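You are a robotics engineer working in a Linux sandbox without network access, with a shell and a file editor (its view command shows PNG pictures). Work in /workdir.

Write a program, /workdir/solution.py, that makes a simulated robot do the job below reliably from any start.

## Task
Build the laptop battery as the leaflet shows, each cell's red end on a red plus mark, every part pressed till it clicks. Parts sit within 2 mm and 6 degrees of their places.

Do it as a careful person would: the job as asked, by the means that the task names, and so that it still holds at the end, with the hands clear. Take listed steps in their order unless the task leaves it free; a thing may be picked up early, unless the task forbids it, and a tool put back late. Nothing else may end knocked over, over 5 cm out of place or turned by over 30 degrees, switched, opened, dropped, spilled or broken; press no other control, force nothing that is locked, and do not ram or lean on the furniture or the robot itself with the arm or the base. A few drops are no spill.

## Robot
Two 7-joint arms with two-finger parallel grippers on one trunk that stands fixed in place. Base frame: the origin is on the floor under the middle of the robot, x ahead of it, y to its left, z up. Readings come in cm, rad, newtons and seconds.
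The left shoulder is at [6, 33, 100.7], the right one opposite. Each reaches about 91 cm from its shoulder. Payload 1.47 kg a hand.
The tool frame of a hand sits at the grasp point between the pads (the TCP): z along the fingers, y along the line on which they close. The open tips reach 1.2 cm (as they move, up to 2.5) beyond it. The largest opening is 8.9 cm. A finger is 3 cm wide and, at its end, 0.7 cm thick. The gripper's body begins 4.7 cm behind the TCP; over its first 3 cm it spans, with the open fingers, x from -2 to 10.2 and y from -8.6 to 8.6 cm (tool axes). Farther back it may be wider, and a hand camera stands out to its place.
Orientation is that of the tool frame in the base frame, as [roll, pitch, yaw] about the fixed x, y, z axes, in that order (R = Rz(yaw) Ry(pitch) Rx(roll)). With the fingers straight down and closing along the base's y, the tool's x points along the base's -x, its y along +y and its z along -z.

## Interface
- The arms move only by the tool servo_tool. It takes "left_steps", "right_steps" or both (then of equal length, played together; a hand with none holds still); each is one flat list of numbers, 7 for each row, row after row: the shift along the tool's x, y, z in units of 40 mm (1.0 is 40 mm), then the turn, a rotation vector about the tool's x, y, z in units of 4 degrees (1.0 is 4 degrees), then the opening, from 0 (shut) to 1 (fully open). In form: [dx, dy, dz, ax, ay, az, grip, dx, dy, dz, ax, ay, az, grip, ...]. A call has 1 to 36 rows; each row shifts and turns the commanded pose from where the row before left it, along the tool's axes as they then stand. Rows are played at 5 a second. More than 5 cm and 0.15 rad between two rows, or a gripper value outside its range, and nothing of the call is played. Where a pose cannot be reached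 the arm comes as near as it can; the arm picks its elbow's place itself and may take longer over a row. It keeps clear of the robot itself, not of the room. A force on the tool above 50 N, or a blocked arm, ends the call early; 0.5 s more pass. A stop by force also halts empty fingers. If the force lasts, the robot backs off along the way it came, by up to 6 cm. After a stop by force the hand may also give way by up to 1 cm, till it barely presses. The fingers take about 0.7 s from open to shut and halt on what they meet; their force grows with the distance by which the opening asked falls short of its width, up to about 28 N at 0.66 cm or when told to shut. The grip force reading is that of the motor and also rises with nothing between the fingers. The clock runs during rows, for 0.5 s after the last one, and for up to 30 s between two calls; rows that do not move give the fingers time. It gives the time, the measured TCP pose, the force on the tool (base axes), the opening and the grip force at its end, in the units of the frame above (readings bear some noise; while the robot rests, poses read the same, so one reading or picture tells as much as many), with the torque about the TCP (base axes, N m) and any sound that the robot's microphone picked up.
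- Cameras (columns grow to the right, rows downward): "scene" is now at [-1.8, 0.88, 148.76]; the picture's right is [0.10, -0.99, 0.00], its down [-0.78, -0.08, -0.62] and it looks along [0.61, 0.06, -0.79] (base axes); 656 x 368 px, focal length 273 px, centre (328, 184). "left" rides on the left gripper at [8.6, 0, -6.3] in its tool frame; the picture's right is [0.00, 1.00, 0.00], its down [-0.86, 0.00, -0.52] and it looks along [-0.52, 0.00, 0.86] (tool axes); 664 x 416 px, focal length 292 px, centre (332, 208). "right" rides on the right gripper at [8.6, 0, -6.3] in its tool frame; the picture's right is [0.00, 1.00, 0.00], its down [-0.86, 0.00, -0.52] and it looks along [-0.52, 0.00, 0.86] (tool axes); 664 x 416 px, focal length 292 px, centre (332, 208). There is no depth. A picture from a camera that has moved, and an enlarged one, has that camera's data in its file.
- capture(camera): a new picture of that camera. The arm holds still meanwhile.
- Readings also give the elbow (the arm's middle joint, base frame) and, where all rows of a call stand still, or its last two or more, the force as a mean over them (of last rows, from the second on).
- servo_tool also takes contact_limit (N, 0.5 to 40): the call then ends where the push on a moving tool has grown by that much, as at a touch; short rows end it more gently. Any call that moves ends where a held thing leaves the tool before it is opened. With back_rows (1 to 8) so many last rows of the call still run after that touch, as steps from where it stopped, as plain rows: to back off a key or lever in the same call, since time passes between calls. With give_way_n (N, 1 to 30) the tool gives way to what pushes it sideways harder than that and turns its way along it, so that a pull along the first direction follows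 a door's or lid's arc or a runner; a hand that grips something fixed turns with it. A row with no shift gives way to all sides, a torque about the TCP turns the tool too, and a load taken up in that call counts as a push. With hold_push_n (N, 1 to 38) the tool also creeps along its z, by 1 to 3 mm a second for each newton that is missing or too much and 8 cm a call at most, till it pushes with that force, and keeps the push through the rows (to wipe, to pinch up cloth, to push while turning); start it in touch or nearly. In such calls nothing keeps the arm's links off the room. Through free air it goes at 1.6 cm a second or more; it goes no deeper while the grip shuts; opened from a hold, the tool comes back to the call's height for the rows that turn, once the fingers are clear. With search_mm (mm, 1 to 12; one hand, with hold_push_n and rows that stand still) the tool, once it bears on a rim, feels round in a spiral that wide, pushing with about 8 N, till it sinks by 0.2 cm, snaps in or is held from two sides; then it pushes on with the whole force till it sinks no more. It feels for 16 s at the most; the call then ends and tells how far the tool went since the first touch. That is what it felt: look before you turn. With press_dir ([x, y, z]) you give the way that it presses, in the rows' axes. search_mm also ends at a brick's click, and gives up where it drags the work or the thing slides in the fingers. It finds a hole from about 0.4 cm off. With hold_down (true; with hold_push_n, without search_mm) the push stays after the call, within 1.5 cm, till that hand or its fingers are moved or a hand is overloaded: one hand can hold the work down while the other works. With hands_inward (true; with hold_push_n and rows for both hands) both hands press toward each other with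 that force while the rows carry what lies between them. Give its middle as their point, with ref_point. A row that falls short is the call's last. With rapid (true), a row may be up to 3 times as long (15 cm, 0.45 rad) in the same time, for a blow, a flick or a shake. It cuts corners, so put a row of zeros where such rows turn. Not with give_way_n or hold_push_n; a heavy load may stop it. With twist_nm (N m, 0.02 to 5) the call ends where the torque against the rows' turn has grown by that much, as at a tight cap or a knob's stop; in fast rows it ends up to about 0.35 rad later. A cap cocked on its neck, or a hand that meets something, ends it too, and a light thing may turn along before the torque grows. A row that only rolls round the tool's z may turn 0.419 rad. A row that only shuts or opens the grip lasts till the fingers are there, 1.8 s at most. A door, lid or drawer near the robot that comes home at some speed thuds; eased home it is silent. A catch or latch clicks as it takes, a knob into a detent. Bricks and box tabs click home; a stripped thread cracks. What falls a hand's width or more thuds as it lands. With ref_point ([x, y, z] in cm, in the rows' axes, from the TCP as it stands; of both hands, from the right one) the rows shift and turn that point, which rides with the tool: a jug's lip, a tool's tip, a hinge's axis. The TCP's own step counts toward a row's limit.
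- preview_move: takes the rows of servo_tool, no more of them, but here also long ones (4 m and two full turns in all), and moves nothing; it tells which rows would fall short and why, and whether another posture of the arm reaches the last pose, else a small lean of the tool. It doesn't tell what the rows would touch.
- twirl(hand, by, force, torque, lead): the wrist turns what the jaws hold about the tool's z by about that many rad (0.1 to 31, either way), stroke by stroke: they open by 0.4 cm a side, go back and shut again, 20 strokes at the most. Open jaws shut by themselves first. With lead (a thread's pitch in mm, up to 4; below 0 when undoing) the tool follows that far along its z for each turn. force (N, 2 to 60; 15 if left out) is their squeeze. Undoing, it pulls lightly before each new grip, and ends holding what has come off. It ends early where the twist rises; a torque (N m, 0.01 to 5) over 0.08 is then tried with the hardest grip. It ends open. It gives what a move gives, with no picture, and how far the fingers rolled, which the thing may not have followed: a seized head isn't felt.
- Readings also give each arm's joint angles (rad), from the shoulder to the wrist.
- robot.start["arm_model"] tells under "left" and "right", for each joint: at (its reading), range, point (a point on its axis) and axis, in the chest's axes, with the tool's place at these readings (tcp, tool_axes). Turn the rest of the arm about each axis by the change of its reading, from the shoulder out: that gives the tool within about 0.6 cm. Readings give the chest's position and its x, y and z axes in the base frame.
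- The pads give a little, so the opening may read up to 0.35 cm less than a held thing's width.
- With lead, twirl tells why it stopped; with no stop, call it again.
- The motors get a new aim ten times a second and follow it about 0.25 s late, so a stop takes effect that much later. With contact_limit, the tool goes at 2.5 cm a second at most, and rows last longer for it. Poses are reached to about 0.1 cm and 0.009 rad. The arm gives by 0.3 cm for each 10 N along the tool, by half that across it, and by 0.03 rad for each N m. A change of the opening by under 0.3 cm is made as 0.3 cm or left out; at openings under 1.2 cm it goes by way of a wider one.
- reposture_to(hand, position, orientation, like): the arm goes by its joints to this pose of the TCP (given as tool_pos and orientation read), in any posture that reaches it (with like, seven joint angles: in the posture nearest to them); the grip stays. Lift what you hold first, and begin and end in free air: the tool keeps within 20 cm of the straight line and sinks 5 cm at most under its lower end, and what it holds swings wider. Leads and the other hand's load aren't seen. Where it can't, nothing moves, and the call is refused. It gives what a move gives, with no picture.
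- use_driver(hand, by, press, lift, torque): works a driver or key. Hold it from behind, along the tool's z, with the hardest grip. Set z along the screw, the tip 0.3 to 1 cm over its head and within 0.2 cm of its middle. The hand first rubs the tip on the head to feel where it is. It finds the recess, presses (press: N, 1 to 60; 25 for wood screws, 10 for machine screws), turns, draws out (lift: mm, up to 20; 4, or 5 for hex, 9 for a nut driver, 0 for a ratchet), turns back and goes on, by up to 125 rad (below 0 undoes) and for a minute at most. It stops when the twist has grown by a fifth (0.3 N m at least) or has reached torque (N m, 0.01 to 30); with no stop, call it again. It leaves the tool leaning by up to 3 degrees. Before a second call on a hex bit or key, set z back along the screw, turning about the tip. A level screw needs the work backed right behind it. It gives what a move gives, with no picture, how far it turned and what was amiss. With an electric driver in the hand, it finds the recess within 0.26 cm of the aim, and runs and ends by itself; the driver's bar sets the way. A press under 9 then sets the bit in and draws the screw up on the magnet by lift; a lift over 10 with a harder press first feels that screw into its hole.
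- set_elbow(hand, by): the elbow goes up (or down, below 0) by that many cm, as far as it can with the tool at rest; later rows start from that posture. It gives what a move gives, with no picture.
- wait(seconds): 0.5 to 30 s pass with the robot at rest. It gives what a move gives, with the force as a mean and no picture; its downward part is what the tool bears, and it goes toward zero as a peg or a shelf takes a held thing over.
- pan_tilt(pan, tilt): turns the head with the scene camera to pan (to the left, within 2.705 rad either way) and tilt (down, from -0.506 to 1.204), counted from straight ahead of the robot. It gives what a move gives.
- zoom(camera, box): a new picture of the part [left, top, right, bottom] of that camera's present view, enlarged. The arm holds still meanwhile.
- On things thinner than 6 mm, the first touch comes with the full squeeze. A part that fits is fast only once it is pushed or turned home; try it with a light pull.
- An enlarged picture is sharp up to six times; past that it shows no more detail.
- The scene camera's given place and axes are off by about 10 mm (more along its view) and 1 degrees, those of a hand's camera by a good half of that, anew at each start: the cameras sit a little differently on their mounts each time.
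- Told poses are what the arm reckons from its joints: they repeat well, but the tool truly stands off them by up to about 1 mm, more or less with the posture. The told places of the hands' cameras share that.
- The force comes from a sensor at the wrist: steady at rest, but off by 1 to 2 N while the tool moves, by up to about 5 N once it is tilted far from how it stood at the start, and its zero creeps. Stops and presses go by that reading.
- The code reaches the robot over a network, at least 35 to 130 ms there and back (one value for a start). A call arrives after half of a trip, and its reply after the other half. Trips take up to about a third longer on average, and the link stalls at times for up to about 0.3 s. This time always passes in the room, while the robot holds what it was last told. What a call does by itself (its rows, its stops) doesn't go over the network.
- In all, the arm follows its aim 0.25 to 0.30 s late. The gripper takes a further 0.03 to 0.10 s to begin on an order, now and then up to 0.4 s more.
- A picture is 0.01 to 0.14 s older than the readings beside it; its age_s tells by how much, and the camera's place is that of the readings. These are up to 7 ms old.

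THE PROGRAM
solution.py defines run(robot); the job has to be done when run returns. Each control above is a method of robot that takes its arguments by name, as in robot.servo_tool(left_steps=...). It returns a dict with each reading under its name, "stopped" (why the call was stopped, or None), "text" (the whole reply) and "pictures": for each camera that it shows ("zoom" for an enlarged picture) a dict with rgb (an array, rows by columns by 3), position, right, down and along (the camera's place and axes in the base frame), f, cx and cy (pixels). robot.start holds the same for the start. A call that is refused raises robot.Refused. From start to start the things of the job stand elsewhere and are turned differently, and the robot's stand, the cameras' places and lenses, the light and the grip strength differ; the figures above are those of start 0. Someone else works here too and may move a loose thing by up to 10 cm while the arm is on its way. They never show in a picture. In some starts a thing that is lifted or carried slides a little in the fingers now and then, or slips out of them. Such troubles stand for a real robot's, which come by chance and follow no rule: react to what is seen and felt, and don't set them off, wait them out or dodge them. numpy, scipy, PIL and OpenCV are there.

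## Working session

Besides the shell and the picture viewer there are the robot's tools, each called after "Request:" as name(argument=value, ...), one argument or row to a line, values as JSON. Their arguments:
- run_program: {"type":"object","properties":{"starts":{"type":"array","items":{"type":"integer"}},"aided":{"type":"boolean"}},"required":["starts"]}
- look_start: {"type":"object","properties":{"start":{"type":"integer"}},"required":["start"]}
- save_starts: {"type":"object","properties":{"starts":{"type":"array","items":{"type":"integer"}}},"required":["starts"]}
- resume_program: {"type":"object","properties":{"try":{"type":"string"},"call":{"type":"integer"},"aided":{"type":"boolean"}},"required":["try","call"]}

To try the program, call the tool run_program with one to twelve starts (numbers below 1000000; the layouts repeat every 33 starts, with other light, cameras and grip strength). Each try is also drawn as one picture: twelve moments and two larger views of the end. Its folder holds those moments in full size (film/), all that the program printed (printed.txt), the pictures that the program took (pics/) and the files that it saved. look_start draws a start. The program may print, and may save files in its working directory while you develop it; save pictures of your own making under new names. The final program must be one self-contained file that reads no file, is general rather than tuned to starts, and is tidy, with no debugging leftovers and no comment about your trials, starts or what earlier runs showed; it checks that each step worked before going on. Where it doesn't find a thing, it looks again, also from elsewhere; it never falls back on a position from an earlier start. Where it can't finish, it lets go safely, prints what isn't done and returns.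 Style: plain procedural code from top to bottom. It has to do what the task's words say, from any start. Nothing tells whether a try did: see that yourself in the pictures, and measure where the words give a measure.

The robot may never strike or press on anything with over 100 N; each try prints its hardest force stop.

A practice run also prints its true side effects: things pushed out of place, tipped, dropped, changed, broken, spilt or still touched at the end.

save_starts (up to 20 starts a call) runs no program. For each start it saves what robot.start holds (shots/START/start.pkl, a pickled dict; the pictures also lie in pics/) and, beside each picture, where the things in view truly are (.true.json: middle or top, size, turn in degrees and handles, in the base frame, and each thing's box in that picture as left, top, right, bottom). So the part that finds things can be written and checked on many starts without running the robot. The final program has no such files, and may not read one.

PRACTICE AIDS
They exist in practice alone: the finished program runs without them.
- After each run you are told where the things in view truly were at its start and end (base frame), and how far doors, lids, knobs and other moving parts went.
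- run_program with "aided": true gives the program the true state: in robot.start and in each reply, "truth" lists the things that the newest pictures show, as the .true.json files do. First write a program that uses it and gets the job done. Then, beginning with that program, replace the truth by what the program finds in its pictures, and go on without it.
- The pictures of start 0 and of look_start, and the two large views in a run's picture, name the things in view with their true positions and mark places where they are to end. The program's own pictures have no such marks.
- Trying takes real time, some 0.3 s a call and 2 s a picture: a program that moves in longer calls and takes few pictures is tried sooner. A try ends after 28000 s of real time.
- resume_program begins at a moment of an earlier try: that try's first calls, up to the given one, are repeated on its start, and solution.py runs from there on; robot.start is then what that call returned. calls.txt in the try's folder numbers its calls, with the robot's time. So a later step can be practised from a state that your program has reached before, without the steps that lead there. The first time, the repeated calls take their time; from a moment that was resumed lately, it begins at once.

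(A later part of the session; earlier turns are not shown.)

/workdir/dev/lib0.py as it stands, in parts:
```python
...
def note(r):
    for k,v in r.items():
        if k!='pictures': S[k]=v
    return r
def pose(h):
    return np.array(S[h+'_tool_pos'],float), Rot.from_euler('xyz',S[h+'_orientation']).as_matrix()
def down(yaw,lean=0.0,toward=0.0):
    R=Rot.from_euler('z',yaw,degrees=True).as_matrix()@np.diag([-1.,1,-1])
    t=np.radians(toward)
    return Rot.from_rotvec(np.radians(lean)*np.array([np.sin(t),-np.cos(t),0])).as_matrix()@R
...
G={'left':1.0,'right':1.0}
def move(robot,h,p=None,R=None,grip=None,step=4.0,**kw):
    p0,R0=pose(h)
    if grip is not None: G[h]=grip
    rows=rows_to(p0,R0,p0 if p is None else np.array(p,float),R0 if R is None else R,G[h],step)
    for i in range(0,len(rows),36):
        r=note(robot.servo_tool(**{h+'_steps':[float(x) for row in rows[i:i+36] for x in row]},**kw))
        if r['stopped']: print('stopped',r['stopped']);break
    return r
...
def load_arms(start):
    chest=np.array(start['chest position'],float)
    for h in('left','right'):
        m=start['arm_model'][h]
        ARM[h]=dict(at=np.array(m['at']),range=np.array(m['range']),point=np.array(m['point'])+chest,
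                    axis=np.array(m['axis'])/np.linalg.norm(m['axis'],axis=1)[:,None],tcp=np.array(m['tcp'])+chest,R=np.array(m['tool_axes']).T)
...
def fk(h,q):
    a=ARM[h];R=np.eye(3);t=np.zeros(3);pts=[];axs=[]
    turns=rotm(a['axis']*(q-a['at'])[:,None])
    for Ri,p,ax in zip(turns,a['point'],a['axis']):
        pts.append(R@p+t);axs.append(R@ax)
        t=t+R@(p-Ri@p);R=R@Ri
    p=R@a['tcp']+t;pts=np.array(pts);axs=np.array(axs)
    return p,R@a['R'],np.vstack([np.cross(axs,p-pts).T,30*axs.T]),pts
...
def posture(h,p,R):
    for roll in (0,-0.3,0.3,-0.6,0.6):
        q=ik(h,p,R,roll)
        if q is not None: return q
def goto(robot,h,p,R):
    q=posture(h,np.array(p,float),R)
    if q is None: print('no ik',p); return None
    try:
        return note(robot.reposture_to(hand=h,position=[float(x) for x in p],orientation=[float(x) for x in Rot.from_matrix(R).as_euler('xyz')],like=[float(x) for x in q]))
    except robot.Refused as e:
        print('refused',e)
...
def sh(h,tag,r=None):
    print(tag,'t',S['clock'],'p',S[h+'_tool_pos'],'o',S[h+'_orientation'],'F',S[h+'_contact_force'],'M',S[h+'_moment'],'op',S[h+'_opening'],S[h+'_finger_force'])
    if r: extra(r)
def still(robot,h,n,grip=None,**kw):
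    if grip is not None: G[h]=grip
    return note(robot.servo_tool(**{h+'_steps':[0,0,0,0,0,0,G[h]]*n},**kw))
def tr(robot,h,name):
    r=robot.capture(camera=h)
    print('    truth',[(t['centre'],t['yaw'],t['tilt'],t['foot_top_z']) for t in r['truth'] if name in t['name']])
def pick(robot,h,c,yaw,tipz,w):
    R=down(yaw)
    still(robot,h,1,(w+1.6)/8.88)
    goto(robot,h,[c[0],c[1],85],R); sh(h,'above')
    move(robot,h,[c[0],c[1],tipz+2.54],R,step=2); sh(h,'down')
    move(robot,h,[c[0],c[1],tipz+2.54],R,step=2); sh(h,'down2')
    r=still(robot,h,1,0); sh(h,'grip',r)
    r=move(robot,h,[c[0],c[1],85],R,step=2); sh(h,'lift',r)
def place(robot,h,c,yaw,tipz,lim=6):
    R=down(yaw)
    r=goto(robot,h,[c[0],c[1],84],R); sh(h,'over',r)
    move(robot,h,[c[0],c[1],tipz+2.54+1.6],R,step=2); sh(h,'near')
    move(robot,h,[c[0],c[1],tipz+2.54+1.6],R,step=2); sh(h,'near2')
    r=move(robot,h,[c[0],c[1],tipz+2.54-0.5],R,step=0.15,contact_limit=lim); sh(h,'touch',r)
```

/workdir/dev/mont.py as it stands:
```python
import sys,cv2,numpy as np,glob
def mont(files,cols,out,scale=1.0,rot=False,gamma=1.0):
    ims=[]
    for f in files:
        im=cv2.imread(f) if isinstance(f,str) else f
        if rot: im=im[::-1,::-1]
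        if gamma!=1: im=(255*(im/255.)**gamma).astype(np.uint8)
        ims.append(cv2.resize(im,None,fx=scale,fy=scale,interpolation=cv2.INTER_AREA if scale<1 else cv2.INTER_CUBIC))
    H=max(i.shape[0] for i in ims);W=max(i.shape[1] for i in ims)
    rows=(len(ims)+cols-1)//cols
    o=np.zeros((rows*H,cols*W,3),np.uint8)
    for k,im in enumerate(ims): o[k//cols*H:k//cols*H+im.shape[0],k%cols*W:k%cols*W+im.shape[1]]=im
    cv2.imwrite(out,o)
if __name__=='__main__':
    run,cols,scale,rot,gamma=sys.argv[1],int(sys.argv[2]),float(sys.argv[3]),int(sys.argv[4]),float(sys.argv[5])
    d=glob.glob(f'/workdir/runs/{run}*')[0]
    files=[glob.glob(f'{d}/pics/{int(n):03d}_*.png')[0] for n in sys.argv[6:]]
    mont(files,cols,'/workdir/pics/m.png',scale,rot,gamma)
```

Request:
run_program(
  starts=[0],
  aided=true,
)

```text
start 0: the program ran to its end; ended at 82 s after 64 calls; force stops 0; side effects: none; picture: runs/007_start0/film.png
truly, at the start (base frame, cm): control board middle [52.0, 4.0, 75.9], turned -90.0 degrees; yellow contact block middle [56.2, -26.8, 75.6], turned 136.0 degrees; battery cell middle [51.9, 22.2, 75.7], turned 70.0 degrees; battery cell middle [74.9, -20.5, 75.7], turned 92.0 degrees; battery cell middle [52.1, 32.3, 75.7], turned -114.0 degrees; battery cell middle [46.7, -19.8, 75.7], turned -59.0 degrees; battery cell middle [43.8, 15.2, 75.7], turned -130.0 degrees; battery cell middle [69.8, -22.6, 75.7], turned -72.0 degrees; battery lid middle [71.7, 2.0, 75.9], turned -90.0 degrees; grey battery foot middle [61.7, 23.3, 75.3], turned 30.0 degrees; grey battery foot middle [58.7, -16.6, 75.3], turned 72.0 degrees
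truly, at the end (base frame, cm): control board middle [61.5, 3.4, 75.5], turned -90.0 degrees; yellow contact block middle [61.6, -8.5, 75.9], turned -90.0 degrees; battery cell middle [51.9, 22.3, 75.7], turned 70.0 degrees; battery cell middle [74.9, -20.5, 75.7], turned 92.0 degrees; battery cell middle [52.1, 32.3, 75.7], turned -114.0 degrees; battery cell middle [63.7, -4.8, 76.0], turned -90.0 degrees; battery cell middle [43.8, 15.2, 75.7], turned -130.0 degrees; battery cell middle [69.8, -22.6, 75.7], turned -72.0 degrees; battery lid middle [71.7, 2.0, 75.9], turned -90.0 degrees; grey battery foot middle [61.7, 23.3, 75.3], turned 30.0 degrees; grey battery foot middle [58.7, -16.6, 75.3], turned 72.0 degrees; battery shell middle [61.5, 2.0, 75.6], turned -90.0 degrees; battery work board middle [59.5, 2.0, 74.7], turned -90.0 degrees; battery leaflet middle [89.4, 1.0, 87.3], turned -84.0 degrees
ed in row 10 (right hand): the force on the tool changed by as much as was asked; the commanded pose now lies on the row's line, as far along as the tool got
touch t 67.8 p [63.65, -4.9, 78.84] o [3.14, 0.0, 1.567] F [-0.2, -0.3, 0.8] M [0.06, -0.02, -0.03] op 1.81 27.4
     TEXT ["stopped in row 10 (right hand): the force on the tool changed by as much as was asked; the commanded pose now lies on the row's line, as far along as the tool got"]
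    truth [([51.9, 22.3, 75.7], 70.0, 9, [74.7, 76.8]), ([74.9, -20.5, 75.7], 92.0, 9, [74.7, 76.8]), ([52.1, 32.3, 75.7], -114.0, 9, [74.7, 76.8]), ([63.6, -4.9, 76.6], -90.0, 9, [75.5, 77.6]), ([43.8, 15.2, 75.7], -130.0, 9, [74.7, 76.8]), ([69.8, -22.6, 75.7], -72.0, 9, [74.7, 76.8])]
open t 69.2 p [63.54, -4.92, 78.84] o [3.14, 0.0, 1.576] F [-0.1, -0.1, 0.1] M [0.02, -0.01, 0.0] op 2.32 0.1
    truth [([51.9, 22.3, 75.7], 70.0, 9, [74.7, 76.8]), ([74.9, -20.5, 75.7], 92.0, 9, [74.7, 76.8]), ([52.1, 32.3, 75.7], -114.0, 9, [74.7, 76.8]), ([63.6, -4.9, 76.6], -90.0, 9, [75.5, 77.6]), ([43.8, 15.2, 75.7], -130.0, 9, [74.7, 76.8]), ([69.8, -22.6, 75.7], -72.0, 9, [74.7, 76.8])]
stopped stopped in row 11 (right hand): the force on the tool changed by as much as was asked; the commanded pose now lies on the row's line, as far along as the tool got
touch t 74.0 p [63.69, -4.94, 79.93] o [3.14, 0.0, 1.576] F [-0.1, -0.3, 0.7] M [0.03, -0.03, -0.01] op 0.0 21.4
     TEXT ["stopped in row 11 (right hand): the force on the tool changed by as much as was asked; the commanded pose now lies on the row's line, as far along as the tool got"]
push 6 t 75.5 p [63.74, -4.92, 79.89] o [3.136, -0.002, 1.576] F [-0.5, -1.0, 5.6] M [0.01, 0.04, 0.0] op 0.0 22.4
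push 10 t 76.9 p [63.76, -4.89, 79.52] o [3.14, -0.002, 1.574] F [-0.1, -0.8, 5.8] M [-0.01, 0.02, 0.0] op 0.0 21.6
push 15 t 78.3 p [63.87, -4.88, 79.31] o [3.136, -0.002, 1.575] F [-3.1, -2.6, 14.0] M [-0.09, 0.14, 0.02] op 0.0 21.1
     TEXT ['heard: snap']
push 20 t 79.7 p [63.95, -4.87, 79.31] o [3.134, -0.002, 1.574] F [-4.6, -3.8, 19.7] M [-0.13, 0.18, 0.03] op 0.0 20.9
push 25 t 81.1 p [64.03, -4.86, 79.32] o [3.133, -0.003, 1.576] F [-6.2, -5.1, 25.0] M [-0.14, 0.25, 0.05] op 0.0 21.4
    truth [([51.9, 22.3, 75.7], 70.0, 9, [74.7, 76.8]), ([74.9, -20.5, 75.7], 92.0, 9, [74.7, 76.8]), ([52.1, 32.3, 75.7], -114.0, 9, [74.7, 76.8]), ([63.7, -4.8, 76.0], -90.0, 8, [75.0, 77.0]), ([43.8, 15.2, 75.7], -130.0, 9, [74.7, 76.8]), ([69.8, -22.6, 75.7], -72.0, 9, [74.7, 76.8])]
```

```bash
cd /workdir; cut -c1-330 runs/007_start0/printed.txt; ls runs/007_start0/pics | grep png | tr '\n' ' '
```

```text
above t 7.9 p [52.01, 2.61, 85.0] o [-3.14, -0.002, -1.575] F [0.0, -0.2, 0.1] M [0.02, 0.01, 0.0] op 3.16 0.1
down t 9.4 p [52.01, 2.61, 78.17] o [3.138, 0.003, -1.564] F [0.2, -0.2, 0.2] M [0.05, 0.03, 0.01] op 3.16 0.0
down2 t 10.5 p [51.97, 2.54, 78.26] o [-3.14, 0.0, -1.574] F [-0.3, -0.2, 0.6] M [0.02, -0.06, 0.0] op 3.16 0.0
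grip t 11.5 p [51.92, 2.65, 78.17] o [-3.14, 0.002, -1.574] F [0.1, -0.1, 0.3] M [0.01, 0.0, 0.0] op 1.59 27.7
lift t 12.9 p [51.98, 2.52, 85.11] o [-3.14, 0.0, -1.574] F [-0.2, -0.3, -0.2] M [0.04, -0.03, 0.0] op 1.59 28.3
    truth [([52.0, 3.9, 82.9], -90.0, 1, [82.4, 83.3])]
over t 14.3 p [61.48, 1.99, 84.06] o [-3.14, 0.002, -1.573] F [0.0, 0.4, -0.2] M [-0.05, -0.01, -0.01] op 1.59 27.9
near t 15.6 p [61.45, 2.03, 79.25] o [3.14, -0.002, -1.566] F [0.0, -0.4, 0.0] M [0.06, 0.01, 0.0] op 1.59 27.7
near2 t 16.4 p [61.5, 2.01, 79.23] o [3.14, -0.002, -1.575] F [-0.1, -0.5, 0.1] M [0.08, -0.02, -0.01] op 1.59 28.1
stopped stopped in row 12 (right hand): the force on the tool changed by as much as was asked; the commanded pose now lies on the row's line, as far along as the tool got
touch t 19.5 p [61.57, 2.0, 77.9] o [-3.142, 0.0, -1.573] F [0.3, 0.0, 0.4] M [0.03, 0.02, 0.01] op 1.59 28.0
     TEXT ["stopped in row 12 (right hand): the force on the tool changed by as much as was asked; the commanded pose now lies on the row's line, as far along as the tool got"]
    truth [([61.6, 3.4, 75.7], -90.0, 0, [75.2, 76.1])]
push 6 t 21.0 p [61.6, 2.03, 77.85] o [-3.138, 0.004, -1.573] F [-2.0, -1.3, 5.4] M [0.09, 0.0, 0.03] op 1.59 27.9
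push 10 t 22.4 p [61.61, 2.03, 77.85] o [-3.136, 0.005, -1.573] F [-3.2, -1.5, 9.8] M [0.03, 0.04, 0.03] op 1.59 27.4
push 15 t 23.8 p [61.62, 2.05, 77.84] o [-3.136, 0.007, -1.573] F [-6.9, -4.0, 15.9] M [0.06, 0.14, 0.03] op 1.59 28.0
push 20 t 25.3 p [61.59, 2.05, 77.73] o [-3.139, 0.005, -1.571] F [-10.3, -6.3, 20.4] M [0.0, 0.21, 0.07] op 1.59 27.7
     TEXT ['heard: snap']
    truth [([61.6, 3.4, 75.5], -90.0, 0, [75.1, 75.9])]
open t 27.4 p [61.55, 2.01, 77.74] o [-3.138, 0.005, -1.571] F [-0.1, 0.1, 0.2] M [-0.01, -0.02, 0.01] op 2.19 0.1
    truth [([61.5, 3.4, 75.5], -90.0, 0, [75.1, 75.9])]
above t 31.9 p [56.19, -26.85, 85.01] o [-3.14, 0.001, -0.766] F [0.7, -0.3, -0.1] M [0.05, 0.07, 0.01] op 3.21 0.0
down t 33.4 p [56.17, -26.73, 78.44] o [-3.141, 0.001, -0.766] F [-0.1, -0.4, 0.3] M [0.06, -0.01, 0.0] op 3.21 0.0
down2 t 34.2 p [56.21, -26.86, 78.4] o [-3.141, 0.001, -0.766] F [-0.1, -0.3, 0.3] M [0.05, -0.02, 0.0] op 3.21 0.0
grip t 35.2 p [56.21, -26.77, 78.41] o [3.14, 0.0, -0.771] F [-0.3, -0.2, 0.2] M [0.04, -0.05, 0.0] op 1.59 28.0
lift t 36.6 p [56.17, -26.9, 85.02] o [3.14, 0.0, -0.771] F [-0.2, -0.6, -0.2] M [0.09, -0.02, 0.0] op 1.59 28.1
    truth [([56.2, -26.9, 82.3], 136.0, 0, [81.5, 83.1])]
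over t 39.8 p [61.51, -8.53, 83.99] o [3.14, 0.0, 1.571] F [0.1, -0.2, 0.6] M [0.02, 0.01, 0.0] op 1.59 27.9
near t 40.8 p [61.49, -8.44, 80.29] o [3.138, 0.0, 1.569] F [-0.2, 0.2, 0.4] M [-0.01, -0.03, 0.0] op 1.59 27.7
near2 t 41.6 p [61.47, -8.53, 80.24] o [-3.135, 0.0, 1.569] F [-0.3, -0.2, 0.1] M [0.02, -0.04, -0.01] op 1.59 28.0
stopped stopped in row 13 (right hand): the force on the tool changed by as much as was asked; the commanded pose now lies on the row's line, as far along as the tool got
touch t 44.9 p [61.53, -8.49, 78.82] o [3.14, 0.0, 1.578] F [-0.3, -0.3, 0.6] M [0.04, -0.02, 0.0] op 1.59 28.0
     TEXT ["stopped in row 13 (right hand): the force on the tool changed by as much as was asked; the commanded pose now lies on the row's line, as far along as the tool got"]
    truth [([61.5, -8.5, 76.0], -90.0, 0, [75.2, 76.8])]
push 6 t 46.4 p [61.56, -8.47, 78.8] o [3.136, -0.002, 1.576] F [-0.9, -1.0, 5.7] M [0.03, 0.06, 0.0] op 1.59 27.7
push 10 t 47.8 p [61.59, -8.44, 78.79] o [3.138, 0.0, 1.576] F [-3.4, -2.1, 10.6] M [-0.02, 0.12, -0.02] op 1.59 28.2
push 15 t 49.2 p [61.61, -8.43, 78.77] o [3.138, -0.002, 1.576] F [-6.4, -2.5, 15.7] M [-0.04, 0.21, -0.04] op 1.59 27.9
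push 20 t 50.6 p [61.59, -8.48, 78.68] o [3.138, 0.0, 1.576] F [-8.6, -4.3, 19.4] M [-0.08, 0.27, -0.02] op 1.59 27.9
     TEXT ['heard: snap']
open t 52.3 p [61.75, -8.48, 78.88] o [3.135, -0.002, 1.576] F [-0.7, -0.6, 4.0] M [0.01, -0.05, -0.01] op 2.19 0.0
    truth [([61.6, -8.5, 75.9], -90.0, 0, [75.1, 76.7])]
above t 56.4 p [46.71, -19.83, 85.04] o [3.14, -0.003, 2.11] F [-0.3, 0.3, -0.1] M [-0.04, -0.04, -0.02] op 3.4 0.0
down t 57.8 p [46.68, -19.8, 77.84] o [-3.134, 0.003, 2.117] F [0.0, -0.3, 0.0] M [0.03, 0.01, 0.0] op 3.4 0.0
down2 t 58.6 p [46.66, -19.82, 77.98] o [3.135, 0.0, 2.108] F [0.1, -0.4, 0.2] M [0.05, 0.03, 0.0] op 3.4 0.1
grip t 59.6 p [46.67, -19.82, 77.96] o [3.137, 0.0, 2.108] F [-0.1, -0.4, 0.0] M [0.07, -0.01, -0.01] op 1.81 28.0
lift t 61.0 p [46.74, -19.79, 85.02] o [3.142, -0.004, 2.11] F [0.0, -0.3, -0.5] M [0.06, 0.0, -0.01] op 1.81 27.6
    truth [([51.9, 22.3, 75.7], 70.0, 9, [74.7, 76.8]), ([74.9, -20.5, 75.7], 92.0, 9, [74.7, 76.8]), ([52.1, 32.3, 75.7], -114.0, 9, [74.7, 76.8]), ([46.7, -19.8, 82.8], -59.0, 9, [81.7, 83.8]), ([43.8, 15.2, 75.7], -130.0, 9, [74.7, 76.8]), ([69.8, -22.6, 75.7], -72.0, 9, [74.7, 76.8])]
over t 63.2 p [63.62, -4.87, 83.97] o [-3.141, 0.002, 1.576] F [0.0, -0.4, -0.3] M [0.05, 0.0, -0.01] op 1.81 28.6
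near t 64.4 p [63.56, -4.99, 79.91] o [3.14, 0.0, 1.567] F [0.0, -0.1, -0.1] M [0.02, -0.01, 0.0] op 1.81 28.1
near2 t 65.2 p [63.6, -4.89, 79.77] o [3.14, 0.0, 1.567] F [0.1, 0.2, 0.1] M [-0.03, 0.02, -0.01] op 1.81 27.9
stopped stopped in row 10 (right hand): the force on the tool changed by as much as was asked; the commanded pose now lies on the row's line, as far along as the tool got
touch t 67.8 p [63.65, -4.9, 78.84] o [3.14, 0.0, 1.567] F [-0.2, -0.3, 0.8] M [0.06, -0.02, -0.03] op 1.81 27.4
     TEXT ["stopped in row 10 (right hand): the force on the tool changed by as much as was asked; the commanded pose now lies on the row's line, as far along as the tool got"]
    truth [([51.9, 22.3, 75.7], 70.0, 9, [74.7, 76.8]), ([74.9, -20.5, 75.7], 92.0, 9, [74.7, 76.8]), ([52.1, 32.3, 75.7], -114.0, 9, [74.7, 76.8]), ([63.6, -4.9, 76.6], -90.0, 9, [75.5, 77.6]), ([43.8, 15.2, 75.7], -130.0, 9, [74.7, 76.8]), ([69.8, -22.6, 75.7], -72.0, 9, [74.7, 76.8])]
open t 69.2 p [63.54, -4.92, 78.84] o [3.14, 0.0, 1.576] F [-0.1, -0.1, 0.1] M [0.02, -0.01, 0.0] op 2.32 0.1
    truth [([51.9, 22.3, 75.7], 70.0, 9, [74.7, 76.8]), ([74.9, -20.5, 75.7], 92.0, 9, [74.7, 76.8]), ([52.1, 32.3, 75.7], -114.0, 9, [74.7, 76.8]), ([63.6, -4.9, 76.6], -90.0, 9, [75.5, 77.6]), ([43.8, 15.2, 75.7], -130.0, 9, [74.7, 76.8]), ([69.8, -22.6, 75.7], -72.0, 9, [74.7, 76.8])]
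stopped stopped in row 11 (right hand): the force on the tool changed by as much as was asked; the commanded pose now lies on the row's line, as far along as the tool got
touch t 74.0 p [63.69, -4.94, 79.93] o [3.14, 0.0, 1.576] F [-0.1, -0.3, 0.7] M [0.03, -0.03, -0.01] op 0.0 21.4
     TEXT ["stopped in row 11 (right hand): the force on the tool changed by as much as was asked; the commanded pose now lies on the row's line, as far along as the tool got"]
push 6 t 75.5 p [63.74, -4.92, 79.89] o [3.136, -0.002, 1.576] F [-0.5, -1.0, 5.6] M [0.01, 0.04, 0.0] op 0.0 22.4
push 10 t 76.9 p [63.76, -4.89, 79.52] o [3.14, -0.002, 1.574] F [-0.1, -0.8, 5.8] M [-0.01, 0.02, 0.0] op 0.0 21.6
push 15 t 78.3 p [63.87, -4.88, 79.31] o [3.136, -0.002, 1.575] F [-3.1, -2.6, 14.0] M [-0.09, 0.14, 0.02] op 0.0 21.1
     TEXT ['heard: snap']
push 20 t 79.7 p [63.95, -4.87, 79.31] o [3.134, -0.002, 1.574] F [-4.6, -3.8, 19.7] M [-0.13, 0.18, 0.03] op 0.0 20.9
push 25 t 81.1 p [64.03, -4.86, 79.32] o [3.133, -0.003, 1.576] F [-6.2, -5.1, 25.0] M [-0.14, 0.25, 0.05] op 0.0 21.4
    truth [([51.9, 22.3, 75.7], 70.0, 9, [74.7, 76.8]), ([74.9, -20.5, 75.7], 92.0, 9, [74.7, 76.8]), ([52.1, 32.3, 75.7], -114.0, 9, [74.7, 76.8]), ([63.7, -4.8, 76.0], -90.0, 8, [75.0, 77.0]), ([43.8, 15.2, 75.7], -130.0, 9, [74.7, 76.8]), ([69.8, -22.6, 75.7], -72.0, 9, [74.7, 76.8])]
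000_left.png 000_right.png 000_scene.png 010_right.png 016_right.png 022_right.png 025_right.png 033_right.png 040_right.png 048_right.png 056_right.png 062_right.png 065_right.png 077_right.png 
```

```bash
cd /workdir; python3 dev/mont.py 007 3 1 0 0.7 10 16 33 56 62 77
```

```text
(no output)
```

View /workdir/pics/m.png

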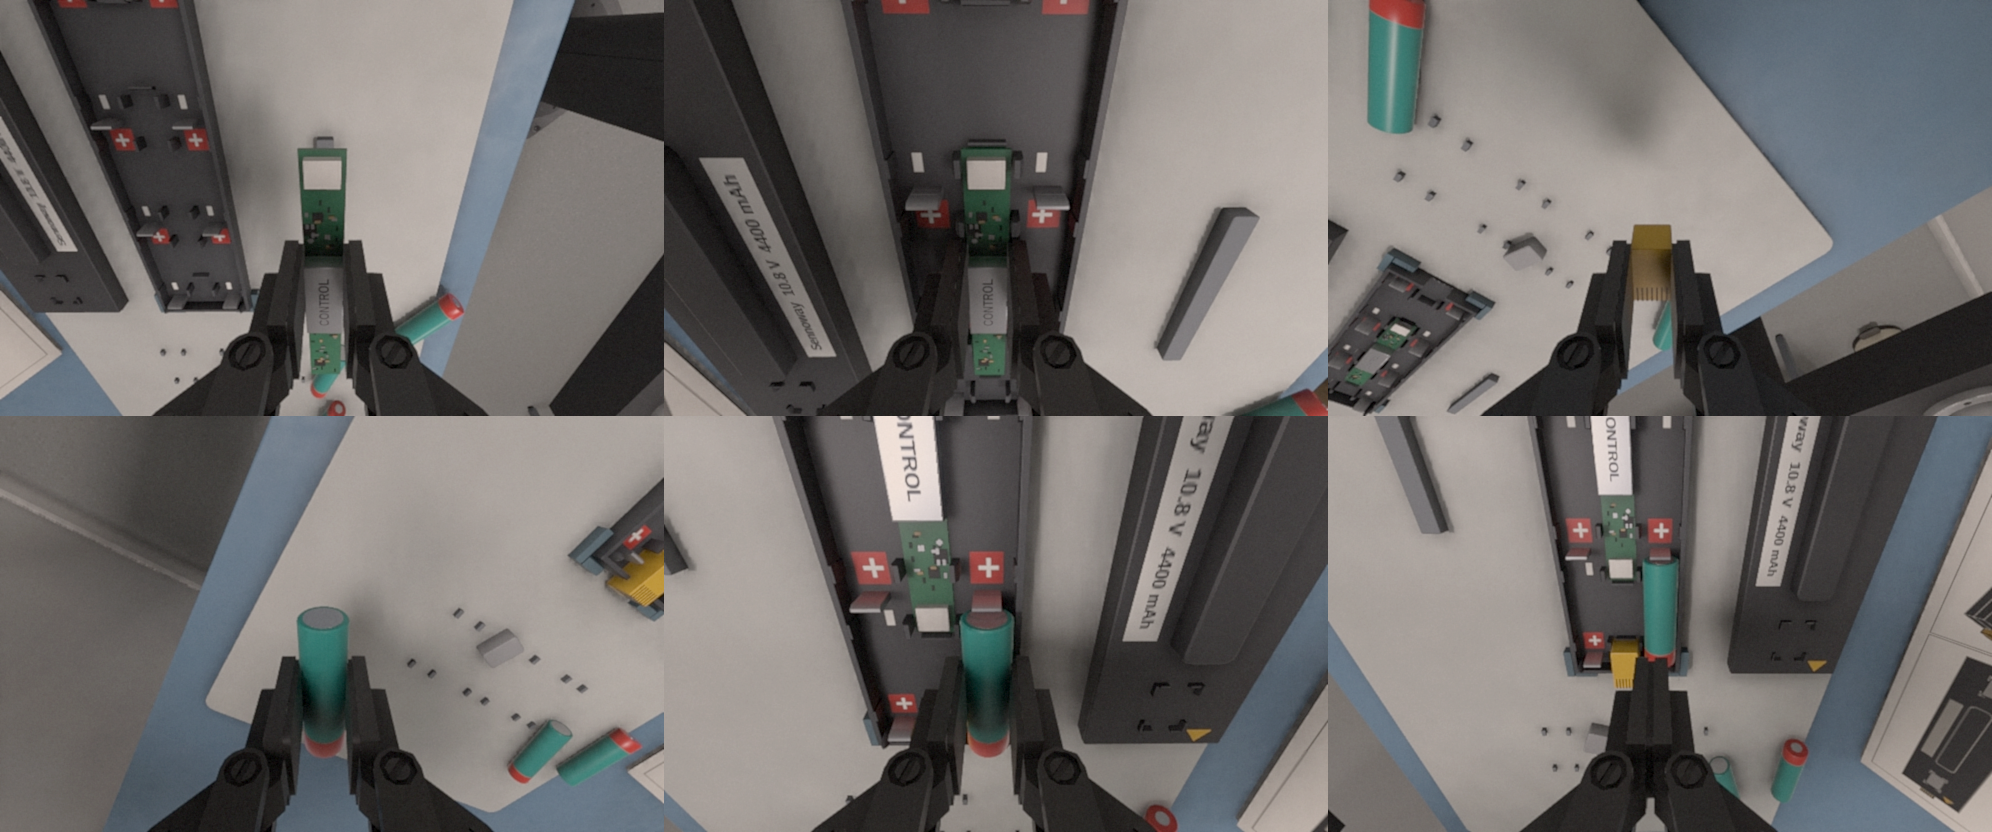

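```bash
cd /workdir; python3 - <<'EOF'
import json
for s in range(20):
    seen={}
    for c in('scene','left','right'):
        for x in json.load(open(f'shots/{s}/pics/000_{c}.true.json'))['things']:
            if 'tilt' in x: seen[(x['name'],tuple(x['centre']))]=x
    b=[x for x in seen.values() if 'work board' in x['name']]
    b=b[0]['centre'] if b else [59.5,2]
    for x in seen.values():
        if (x['tilt'] not in(0,9) ) or ('cell' in x['name'] and x['centre'][2]!=75.7) or 'leaf' in x['name']: print(s,x['name'],[round(x['centre'][0]-b[0],1),round(x['centre'][1]-b[1],1),x['centre'][2]],x['yaw'],x['tilt'],x['size'])
EOF
cat dev/lib0.py > solution.py; cat >> solution.py <<'EOF'
def run(robot):
    note(robot.start); print('arm_model' in robot.start, list(robot.start.keys()))
    load_arms(pickle.load(open('/workdir/shots/0/start.pkl','rb')) if 'arm_model' not in robot.start else robot.start)
    h='right'; G[h]=0.3
    goto(robot,h,[61.5,2,84],down(-90)); sh(h,'at')
    for n in (1,1,1,1,1,5,5,5):
        still(robot,h,n); sh(h,f'still{n}')
    note(robot.wait(seconds=2)); sh(h,'wait')
    for k in range(8):
        note(robot.servo_tool(right_steps=[0.03/4,0,0,0,0,0,G[h]])); sh(h,'y+.03')
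    for k in range(6):
        note(robot.servo_tool(right_steps=[0,0,0.2/4,0,0,0,G[h]]*2)); sh(h,'z-.4')
    move(robot,h,[61.5,2,86])
    goto(robot,h,[45,-30,95],down(-90))
    h='left'
    # lid
    still(robot,h,1,0.4)
    R=down(270)
    goto(robot,h,[71.7,5,83],R); sh(h,'above')
    move(robot,h,[71.7,5,76.25+2.54],R,step=1); sh(h,'down')
    r=still(robot,h,1,0); sh(h,'grip',r)
    r=move(robot,h,[71.7,5,82.5],R,step=1); sh(h,'lift',r); tr(robot,h,'lid')
    r=goto(robot,h,[61.55,5,82.5],R); sh(h,'over',r); tr(robot,h,'lid')
    r=move(robot,h,[61.55,5,79],R,step=0.15,contact_limit=4); sh(h,'touch',r); tr(robot,h,'lid')
    for f in (6,10,15,20,25,30):
        r=still(robot,h,4,hold_push_n=f); sh(h,f'push {f}',r); print(r.get('heard'))
    tr(robot,h,'lid')
    r=still(robot,h,2,0.35); sh(h,'open',r)
    move(robot,h,[61.5,5,86]); tr(robot,h,'lid')
    pick(robot,h,[61.7,23.3],30+180,75.25,1.6); tr(robot,h,'foot')
    place(robot,h,[61.55,10.6],270,77.6,4); tr(robot,h,'foot')
    for f in (6,10,15,20):
        r=still(robot,h,4,hold_push_n=f); sh(h,f'push {f}',r)
    r=still(robot,h,2,2.2/8.88); sh(h,'open',r)
    move(robot,h,[61.5,10.6,86]); tr(robot,h,'foot'); tr(robot,h,'shell')
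EOF
```

```text
4 battery cell [3.8, -18.4, 75.7] -142.0 2 [6.5, 1.8, 1.8]
5 yellow contact block [-18.2, -15.7, 74.8] -96.0 90 [2.8, 1.6, 1.6]
6 battery cell [21.0, 23.3, 74.9] 97.0 68 [6.5, 1.8, 1.8]
7 grey battery foot [-17.0, -12.1, 75.2] 118.0 32 [2.4, 1.6, 1.1]
8 yellow contact block [-17.2, -8.6, 75.4] -156.0 24 [2.8, 1.6, 1.6]
8 battery cell [1.6, -27.4, 75.7] -174.0 156 [6.5, 1.8, 1.8]
13 yellow contact block [-16.9, -13.8, 75.5] 151.0 30 [2.8, 1.6, 1.6]
13 battery cell [4.1, 22.0, 75.7] -63.0 8 [6.5, 1.8, 1.8]
14 battery leaflet [33.5, 3.5, 87.3] -84.0 0 [42.0, 19.3, 26.5]
15 battery leaflet [28.2, 6.2, 87.3] -90.0 0 [42.0, 19.3, 26.5]
17 grey battery foot [-17.1, -15.0, 75.1] -9.0 28 [2.4, 1.6, 1.1]
18 battery leaflet [32.3, -6.7, 87.3] -90.0 0 [42.0, 19.3, 26.5]
```

Request:
resume_program(
  try="007_start0",
  call=64,
  aided=true,
)

```text
start 0: the program ran to its end; ended at 168 s after 66 calls; force stops 0; side effects: none; picture: runs/008_start0/film.png
truly, at the start (base frame, cm): control board middle [52.0, 4.0, 75.9], turned -90.0 degrees; yellow contact block middle [56.2, -26.8, 75.6], turned 136.0 degrees; battery cell middle [51.9, 22.2, 75.7], turned 70.0 degrees; battery cell middle [74.9, -20.5, 75.7], turned 92.0 degrees; battery cell middle [52.1, 32.3, 75.7], turned -114.0 degrees; battery cell middle [46.7, -19.8, 75.7], turned -59.0 degrees; battery cell middle [43.8, 15.2, 75.7], turned -130.0 degrees; battery cell middle [69.8, -22.6, 75.7], turned -72.0 degrees; battery lid middle [71.7, 2.0, 75.9], turned -90.0 degrees; grey battery foot middle [61.7, 23.3, 75.3], turned 30.0 degrees; grey battery foot middle [58.7, -16.6, 75.3], turned 72.0 degrees
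truly, at the end (base frame, cm): battery cell middle [51.9, 22.2, 75.7], turned 70.0 degrees; battery cell middle [74.9, -20.5, 75.7], turned 91.0 degrees; battery cell middle [52.2, 32.3, 75.7], turned -114.0 degrees; battery cell middle [43.8, 15.2, 75.7], turned -130.0 degrees; battery cell middle [69.8, -22.6, 75.7], turned -72.0 degrees; battery lid middle [61.6, 2.0, 77.1], turned -90.0 degrees; grey battery foot middle [61.6, 10.6, 77.8], turned 90.0 degrees; grey battery foot middle [58.7, -16.6, 75.3], turned 72.0 degrees; battery shell middle [61.6, 2.0, 75.6], turned -90.0 degrees; battery work board middle [59.5, 2.0, 74.7], turned -90.0 degrees; battery leaflet middle [89.4, 1.0, 87.3], turned -84.0 degrees
142.4 p [61.54, 4.96, 80.01] o [3.141, 0.002, 1.569] F [-0.1, 0.1, 0.1] M [-0.03, -0.01, 0.0] op 3.13 0.0
    truth [([61.6, 2.0, 77.1], -90.0, 0, [76.0, 78.2])]
above t 146.8 p [61.66, 23.34, 85.02] o [3.137, -0.002, 0.52] F [-0.1, -0.2, -0.3] M [0.03, -0.02, 0.0] op 3.13 0.1
down t 148.2 p [61.75, 23.21, 77.8] o [-3.135, 0.0, 0.531] F [0.3, -0.4, 0.1] M [0.04, 0.03, 0.0] op 3.13 0.1
down2 t 149.0 p [61.65, 23.36, 77.71] o [-3.141, 0.006, 0.522] F [0.1, -0.1, -0.1] M [0.01, 0.01, 0.0] op 3.13 0.2
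grip t 150.0 p [61.65, 23.37, 77.73] o [-3.141, 0.006, 0.522] F [0.0, 0.0, 0.2] M [0.0, 0.02, -0.01] op 1.57 27.6
lift t 151.4 p [61.64, 23.31, 85.04] o [3.14, 0.0, 0.522] F [0.1, 0.1, -0.4] M [-0.02, 0.02, -0.01] op 1.57 27.2
    truth [([61.7, 23.3, 82.7], 30.0, 1, [82.1, 83.3]), ([58.7, -16.6, 75.3], 72.0, 0, [74.8, 75.9])]
over t 153.7 p [61.55, 10.63, 84.08] o [3.14, 0.0, 1.573] F [-0.3, -0.1, 0.0] M [0.0, -0.04, 0.0] op 1.57 27.8
near t 154.8 p [61.55, 10.59, 81.65] o [-3.141, -0.002, 1.571] F [0.1, -0.1, 0.1] M [0.01, 0.01, 0.0] op 1.57 28.0
near2 t 155.6 p [61.57, 10.61, 81.77] o [3.14, 0.0, 1.571] F [-0.1, -0.1, -0.3] M [0.01, -0.03, -0.01] op 1.59 28.0
stopped stopped in row 14 (left hand): the force on the tool changed by as much as was asked; the commanded pose now lies on the row's line, as far along as the tool got
touch t 159.0 p [61.57, 10.56, 80.33] o [3.14, 0.0, 1.571] F [-0.1, -0.1, 0.7] M [0.0, 0.02, 0.0] op 1.59 28.1
     TEXT ["stopped in row 14 (left hand): the force on the tool changed by as much as was asked; the commanded pose now lies on the row's line, as far along as the tool got"]
    truth [([61.6, 10.6, 77.9], 90.0, 1, [77.4, 78.5]), ([58.7, -16.6, 75.3], 72.0, 0, [74.8, 75.9])]
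push 6 t 160.5 p [61.59, 10.54, 80.3] o [-3.14, 0.002, 1.571] F [-1.4, 0.9, 6.3] M [0.02, 0.01, 0.0] op 1.59 28.3
push 10 t 161.9 p [61.61, 10.53, 80.28] o [-3.14, 0.002, 1.571] F [-3.9, 1.9, 11.0] M [0.06, 0.09, 0.0] op 1.59 28.3
push 15 t 163.3 p [61.65, 10.54, 80.23] o [-3.141, 0.004, 1.571] F [-6.3, 2.0, 15.7] M [0.05, 0.14, -0.01] op 1.59 28.4
push 20 t 164.7 p [61.58, 10.57, 80.15] o [-3.14, 0.004, 1.571] F [-9.8, 3.5, 20.1] M [0.07, 0.22, -0.01] op 1.59 28.5
     TEXT ['heard: snap']
open t 166.9 p [61.57, 10.57, 80.18] o [-3.14, 0.004, 1.571] F [0.2, -0.1, -0.2] M [0.01, 0.02, 0.0] op 2.19 0.0
    truth [([61.6, 10.6, 77.8], 90.0, 0, [77.3, 78.4]), ([58.7, -16.6, 75.3], 72.0, 0, [74.8, 75.9])]
    truth [([61.6, 2.0, 75.6], -90.0, 0, [74.8, 76.5])]
```

```bash
cd /workdir; ls runs; cut -c1-200 runs/008*/printed.txt | grep -v "stopped in row" | head -52; ls runs/008*/pics | grep png | tr '\n' ' '
```

```text
001_start0
003_start0
004_start0
005_start0
006_start0
007_start0
008_start0
True ['stopped', 'text', 'clock', 'left_tool_pos', 'left_orientation', 'left_contact_force', 'left_moment', 'left_opening', 'left_finger_force', 'left_joint angles', 'left_elbow', 'right_tool_pos', 'r
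at t 83.2 p [61.59, 1.9, 84.04] o [-3.141, -0.001, 1.574] F [0.0, -0.7, 0.5] M [0.1, 0.01, -0.03] op 0.0 21.1
still1 t 84.2 p [61.51, 1.99, 84.0] o [3.142, -0.002, 1.568] F [0.0, -0.4, 0.3] M [0.06, -0.01, -0.01] op 2.67 0.1
still1 t 85.0 p [61.51, 1.98, 83.99] o [3.142, -0.002, 1.568] F [0.0, -0.5, 0.2] M [0.06, 0.0, -0.01] op 2.67 0.2
still1 t 85.9 p [61.51, 1.98, 83.99] o [3.142, -0.002, 1.568] F [-0.1, -0.4, 0.3] M [0.05, 0.0, -0.01] op 2.67 0.2
still1 t 86.7 p [61.51, 1.98, 83.99] o [3.142, -0.002, 1.568] F [-0.1, -0.5, 0.3] M [0.08, -0.01, -0.01] op 2.67 0.1
still1 t 87.5 p [61.51, 1.98, 83.99] o [3.142, -0.002, 1.568] F [-0.1, -0.2, 0.2] M [0.03, -0.01, -0.01] op 2.67 0.1
still5 t 89.1 p [61.51, 1.98, 83.99] o [3.142, -0.002, 1.568] F [0.0, -0.2, 0.4] M [0.03, 0.0, 0.0] op 2.67 0.1
still5 t 90.7 p [61.51, 1.98, 83.99] o [3.142, -0.002, 1.568] F [0.0, -0.5, 0.3] M [0.07, 0.01, -0.01] op 2.67 0.1
still5 t 92.4 p [61.51, 1.98, 83.99] o [3.142, -0.002, 1.568] F [0.0, -0.2, 0.3] M [0.03, 0.0, 0.0] op 2.67 0.0
wait t 95.0 p [61.51, 1.98, 83.99] o [3.142, -0.002, 1.568] F [0.0, -0.3, 0.4] M [0.05, 0.0, 0.0] op 2.67 0.0
y+.03 t 95.8 p [61.51, 1.98, 83.99] o [3.142, -0.002, 1.568] F [0.0, -0.4, 0.3] M [0.06, 0.0, 0.0] op 2.67 0.0
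y+.03 t 96.6 p [61.49, 2.1, 83.98] o [3.142, -0.002, 1.568] F [0.1, -0.2, 0.3] M [0.02, 0.03, 0.0] op 2.67 0.0
y+.03 t 97.4 p [61.49, 2.09, 83.98] o [3.142, -0.002, 1.568] F [0.1, -0.5, 0.3] M [0.07, 0.03, 0.0] op 2.67 0.0
y+.03 t 98.2 p [61.49, 2.08, 83.98] o [3.142, -0.002, 1.568] F [0.2, -0.4, 0.3] M [0.06, 0.04, -0.01] op 2.67 0.1
y+.03 t 99.0 p [61.49, 2.19, 83.97] o [3.142, -0.002, 1.568] F [0.0, -0.5, 0.2] M [0.07, 0.02, -0.01] op 2.67 0.0
y+.03 t 99.8 p [61.51, 2.17, 83.98] o [3.142, -0.002, 1.568] F [0.0, -0.3, 0.2] M [0.03, 0.01, -0.02] op 2.67 0.1
y+.03 t 100.7 p [61.5, 2.17, 83.98] o [3.142, -0.002, 1.568] F [0.1, -0.4, 0.3] M [0.04, 0.03, 0.0] op 2.67 0.0
y+.03 t 101.5 p [61.48, 2.26, 83.98] o [3.142, -0.002, 1.568] F [0.1, -0.3, 0.4] M [0.03, 0.02, -0.01] op 2.67 0.0
z-.4 t 102.5 p [61.51, 2.28, 83.57] o [3.142, -0.002, 1.568] F [-0.3, -0.3, 0.5] M [0.05, -0.04, 0.0] op 2.67 0.0
z-.4 t 103.5 p [61.53, 2.28, 83.19] o [3.142, -0.002, 1.568] F [-0.2, -0.2, 0.5] M [0.02, -0.04, 0.0] op 2.67 0.1
z-.4 t 104.5 p [61.51, 2.27, 82.85] o [3.142, -0.002, 1.568] F [-0.2, -0.4, 0.5] M [0.06, -0.02, 0.0] op 2.67 0.1
z-.4 t 105.5 p [61.51, 2.26, 82.39] o [3.142, -0.002, 1.568] F [-0.3, -0.3, 0.6] M [0.04, -0.04, 0.0] op 2.67 0.1
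z-.4 t 106.6 p [61.54, 2.26, 82.0] o [3.142, -0.002, 1.568] F [-0.3, -0.4, 0.6] M [0.04, -0.05, 0.0] op 2.67 0.0
z-.4 t 107.6 p [61.45, 2.26, 81.6] o [3.142, -0.002, 1.568] F [-0.3, -0.4, 0.5] M [0.06, -0.04, 0.0] op 2.67 0.1
no ik [71.7, 5, 83]
above t 112.0 p [37.98, 33.02, 100.02] o [3.14, 0.002, -0.002] F [-0.2, -0.2, -0.3] M [0.02, -0.03, -0.01] op 3.51 0.0
down t 123.0 p [71.7, 5.02, 78.97] o [-3.136, 0.002, 1.569] F [-0.1, -0.2, -0.2] M [0.03, -0.02, 0.0] op 3.51 0.0
grip t 124.2 p [71.67, 5.04, 79.02] o [-3.135, 0.002, 1.567] F [-0.3, -0.2, -0.3] M [0.04, -0.04, 0.0] op 2.0 28.2
lift t 125.7 p [71.68, 5.01, 82.43] o [3.14, 0.0, 1.576] F [-0.1, -0.2, -1.1] M [0.05, 0.0, -0.01] op 2.0 27.9
    truth [([71.7, 2.0, 79.3], -89.0, 0, [78.1, 80.4])]
over t 127.5 p [61.47, 5.04, 82.53] o [3.142, 0.0, 1.569] F [0.1, 0.0, -0.5] M [0.03, 0.0, 0.0] op 2.0 28.4
    truth [([61.5, 2.0, 79.4], -90.0, 0, [78.3, 80.5])]
touch t 131.6 p [61.56, 5.01, 80.34] o [-3.138, 0.002, 1.569] F [-0.1, 0.0, 0.5] M [0.0, 0.07, -0.01] op 2.0 27.8
    truth [([61.6, 2.0, 77.2], -90.0, 0, [76.1, 78.3])]
push 6 t 133.1 p [61.59, 5.0, 80.33] o [-3.136, 0.001, 1.567] F [-2.7, 1.3, 6.5] M [0.04, 0.19, -0.03] op 2.0 28.5
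None
push 10 t 134.6 p [61.6, 5.0, 80.32] o [-3.136, 0.001, 1.567] F [-4.6, 2.4, 9.7] M [0.03, 0.25, -0.02] op 2.0 28.2
None
push 15 t 136.0 p [61.6, 4.99, 80.31] o [-3.137, 0.003, 1.569] F [-7.2, 3.7, 14.3] M [0.06, 0.31, -0.01] op 2.0 27.4
None
push 20 t 137.4 p [61.61, 4.98, 80.3] o [-3.138, 0.003, 1.569] F [-10.1, 5.0, 19.1] M [0.1, 0.35, 0.01] op 2.0 28.2
None
push 25 t 138.8 p [61.56, 5.02, 80.2] o [-3.14, 0.002, 1.569] F [-13.3, 6.8, 24.1] M [0.09, 0.38, 0.0] op 2.0 28.1
     TEXT ['heard: snap']
snap
push 30 t 140.2 p [61.55, 4.95, 79.99] o [-3.142, 0.002, 1.567] F [-15.0, 7.2, 27.5] M [0.19, 0.41, 0.01] op 2.0 28.1
None
    truth [([61.6, 2.0, 77.1], -90.0, 0, [76.0, 78.2])]
open t 142.4 p [61.54, 4.96, 80.01] o [3.141, 0.002, 1.569] F [-0.1, 0.1, 0.1] M [-0.03, -0.01, 0.0] op 3.13 0.0
    truth [([61.6, 2.0, 77.1], -90.0, 0, [76.0, 78.2])]
above t 146.8 p [61.66, 23.34, 85.02] o [3.137, -0.002, 0.52] F [-0.1, -0.2, -0.3] M [0.03, -0.02, 0.0] op 3.13 0.1
078_right.png 116_left.png 119_left.png 121_left.png 129_left.png 133_left.png 141_left.png 147_left.png 155_left.png 156_left.png 
```

```bash
cd /workdir; python3 - <<'EOF'
import sys;sys.path.insert(0,'/workdir/dev')
from lib0 import *
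import json
np.set_printoptions(precision=3,suppress=True,linewidth=170)
l=pickle.load(open('runs/005_start0/log.pkl','rb'))
for h in('left','right'):
    m=np.array([np.r_[p['tool'][1].T@(p['position']-p['tool'][0]),p['tool'][1].T@p['along'],p['tool'][1].T@p['right']] for p in l[:22] if p['hand']==h]);print(h,m.mean(0),m.std(0))
for s in range(1,6):
    st=pickle.load(open(f'shots/{s}/start.pkl','rb'));note(st)
    for h in('left','right'):
        p,R=pose(h);c=st['pictures'][h];print(s,R.T@(c['position']-p),R.T@c['along'],c['f'],end=' | ')
    print()
st=pickle.load(open('/workdir/shots/0/start.pkl','rb'));load_arms(st)
for r in (24,27,30,35,40,50,60,70,71.5): print(r,posture('left',np.array([6+r,33,78.]),down(180)))
for a,b in (((36,33,82),(66,0,82)),((46,33,82),(66,0,82)),((76,33,82),(52,0,82)),((50,45,82),(60,0,82))):
    qa=posture('left',np.array(a,float),down(180));qb=posture('left',np.array(b,float),down(90))
    print([round(fk('left',qa+(qb-qa)*t)[0][2],1) for t in np.linspace(0,1,7)])
EOF
```

```text
left [ 8.62  -0.01  -6.198 -0.517  0.     0.856  0.     1.     0.   ] [0.062 0.039 0.039 0.001 0.001 0.    0.001 0.    0.001]
right [ 8.607 -0.008 -6.324 -0.517  0.     0.856  0.001  1.     0.   ] [0.042 0.048 0.018 0.001 0.001 0.001 0.001 0.    0.001]
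1 [ 8.601  0.056 -6.226] [-0.518 -0.002  0.856] 291.8 | 1 [ 8.65  -0.059 -6.33 ] [-0.517  0.     0.856] 291.8 | 
2 [ 8.65  -0.099 -6.19 ] [-0.517 -0.002  0.856] 291.8 | 2 [ 8.597  0.059 -6.337] [-0.516 -0.003  0.857] 291.8 | 
3 [ 8.53   0.077 -6.19 ] [-0.516  0.     0.856] 291.8 | 3 [ 8.68   0.006 -6.33 ] [-0.517 -0.     0.856] 291.8 | 
4 [ 8.74 -0.04 -6.18] [-0.518  0.     0.856] 291.8 | 4 [ 8.57 -0.01 -6.3 ] [-0.517 -0.     0.856] 291.8 | 
5 [ 8.54 -0.05 -6.22] [-0.517  0.001  0.856] 291.8 | 5 [ 8.63   0.037 -6.28 ] [-0.517 -0.     0.856] 291.8 | 
24 [-0.    -0.373  0.     3.054 -0.     0.461  0.   ]
27 [-0.    -0.25   0.     2.953 -0.     0.439  0.   ]
30 [-0.    -0.147  0.     2.853 -0.     0.436  0.   ]
35 [-0.     0.003  0.     2.682 -0.     0.457  0.   ]
40 [ 0.     0.136  0.     2.506 -0.     0.5    0.   ]
50 [ 0.     0.389  0.     2.123 -0.     0.629  0.   ]
60 [ 0.     0.663  0.     1.665 -0.     0.814  0.   ]
70 [ 0.     1.061  0.     0.954 -0.     1.126  0.   ]
71.5 [ 0.     1.174  0.     0.747 -0.     1.22   0.   ]
[np.float64(82.0), np.float64(84.5), np.float64(85.9), np.float64(86.2), np.float64(85.6), np.float64(84.2), np.float64(82.0)]
[np.float64(82.0), np.float64(83.1), np.float64(83.7), np.float64(83.8), np.float64(83.6), np.float64(82.9), np.float64(82.0)]
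[np.float64(82.0), np.float64(82.2), np.float64(82.3), np.float64(82.4), np.float64(82.4), np.float64(82.2), np.float64(82.0)]
[np.float64(82.0), np.float64(82.4), np.float64(82.6), np.float64(82.6), np.float64(82.5), np.float64(82.3), np.float64(82.0)]
```

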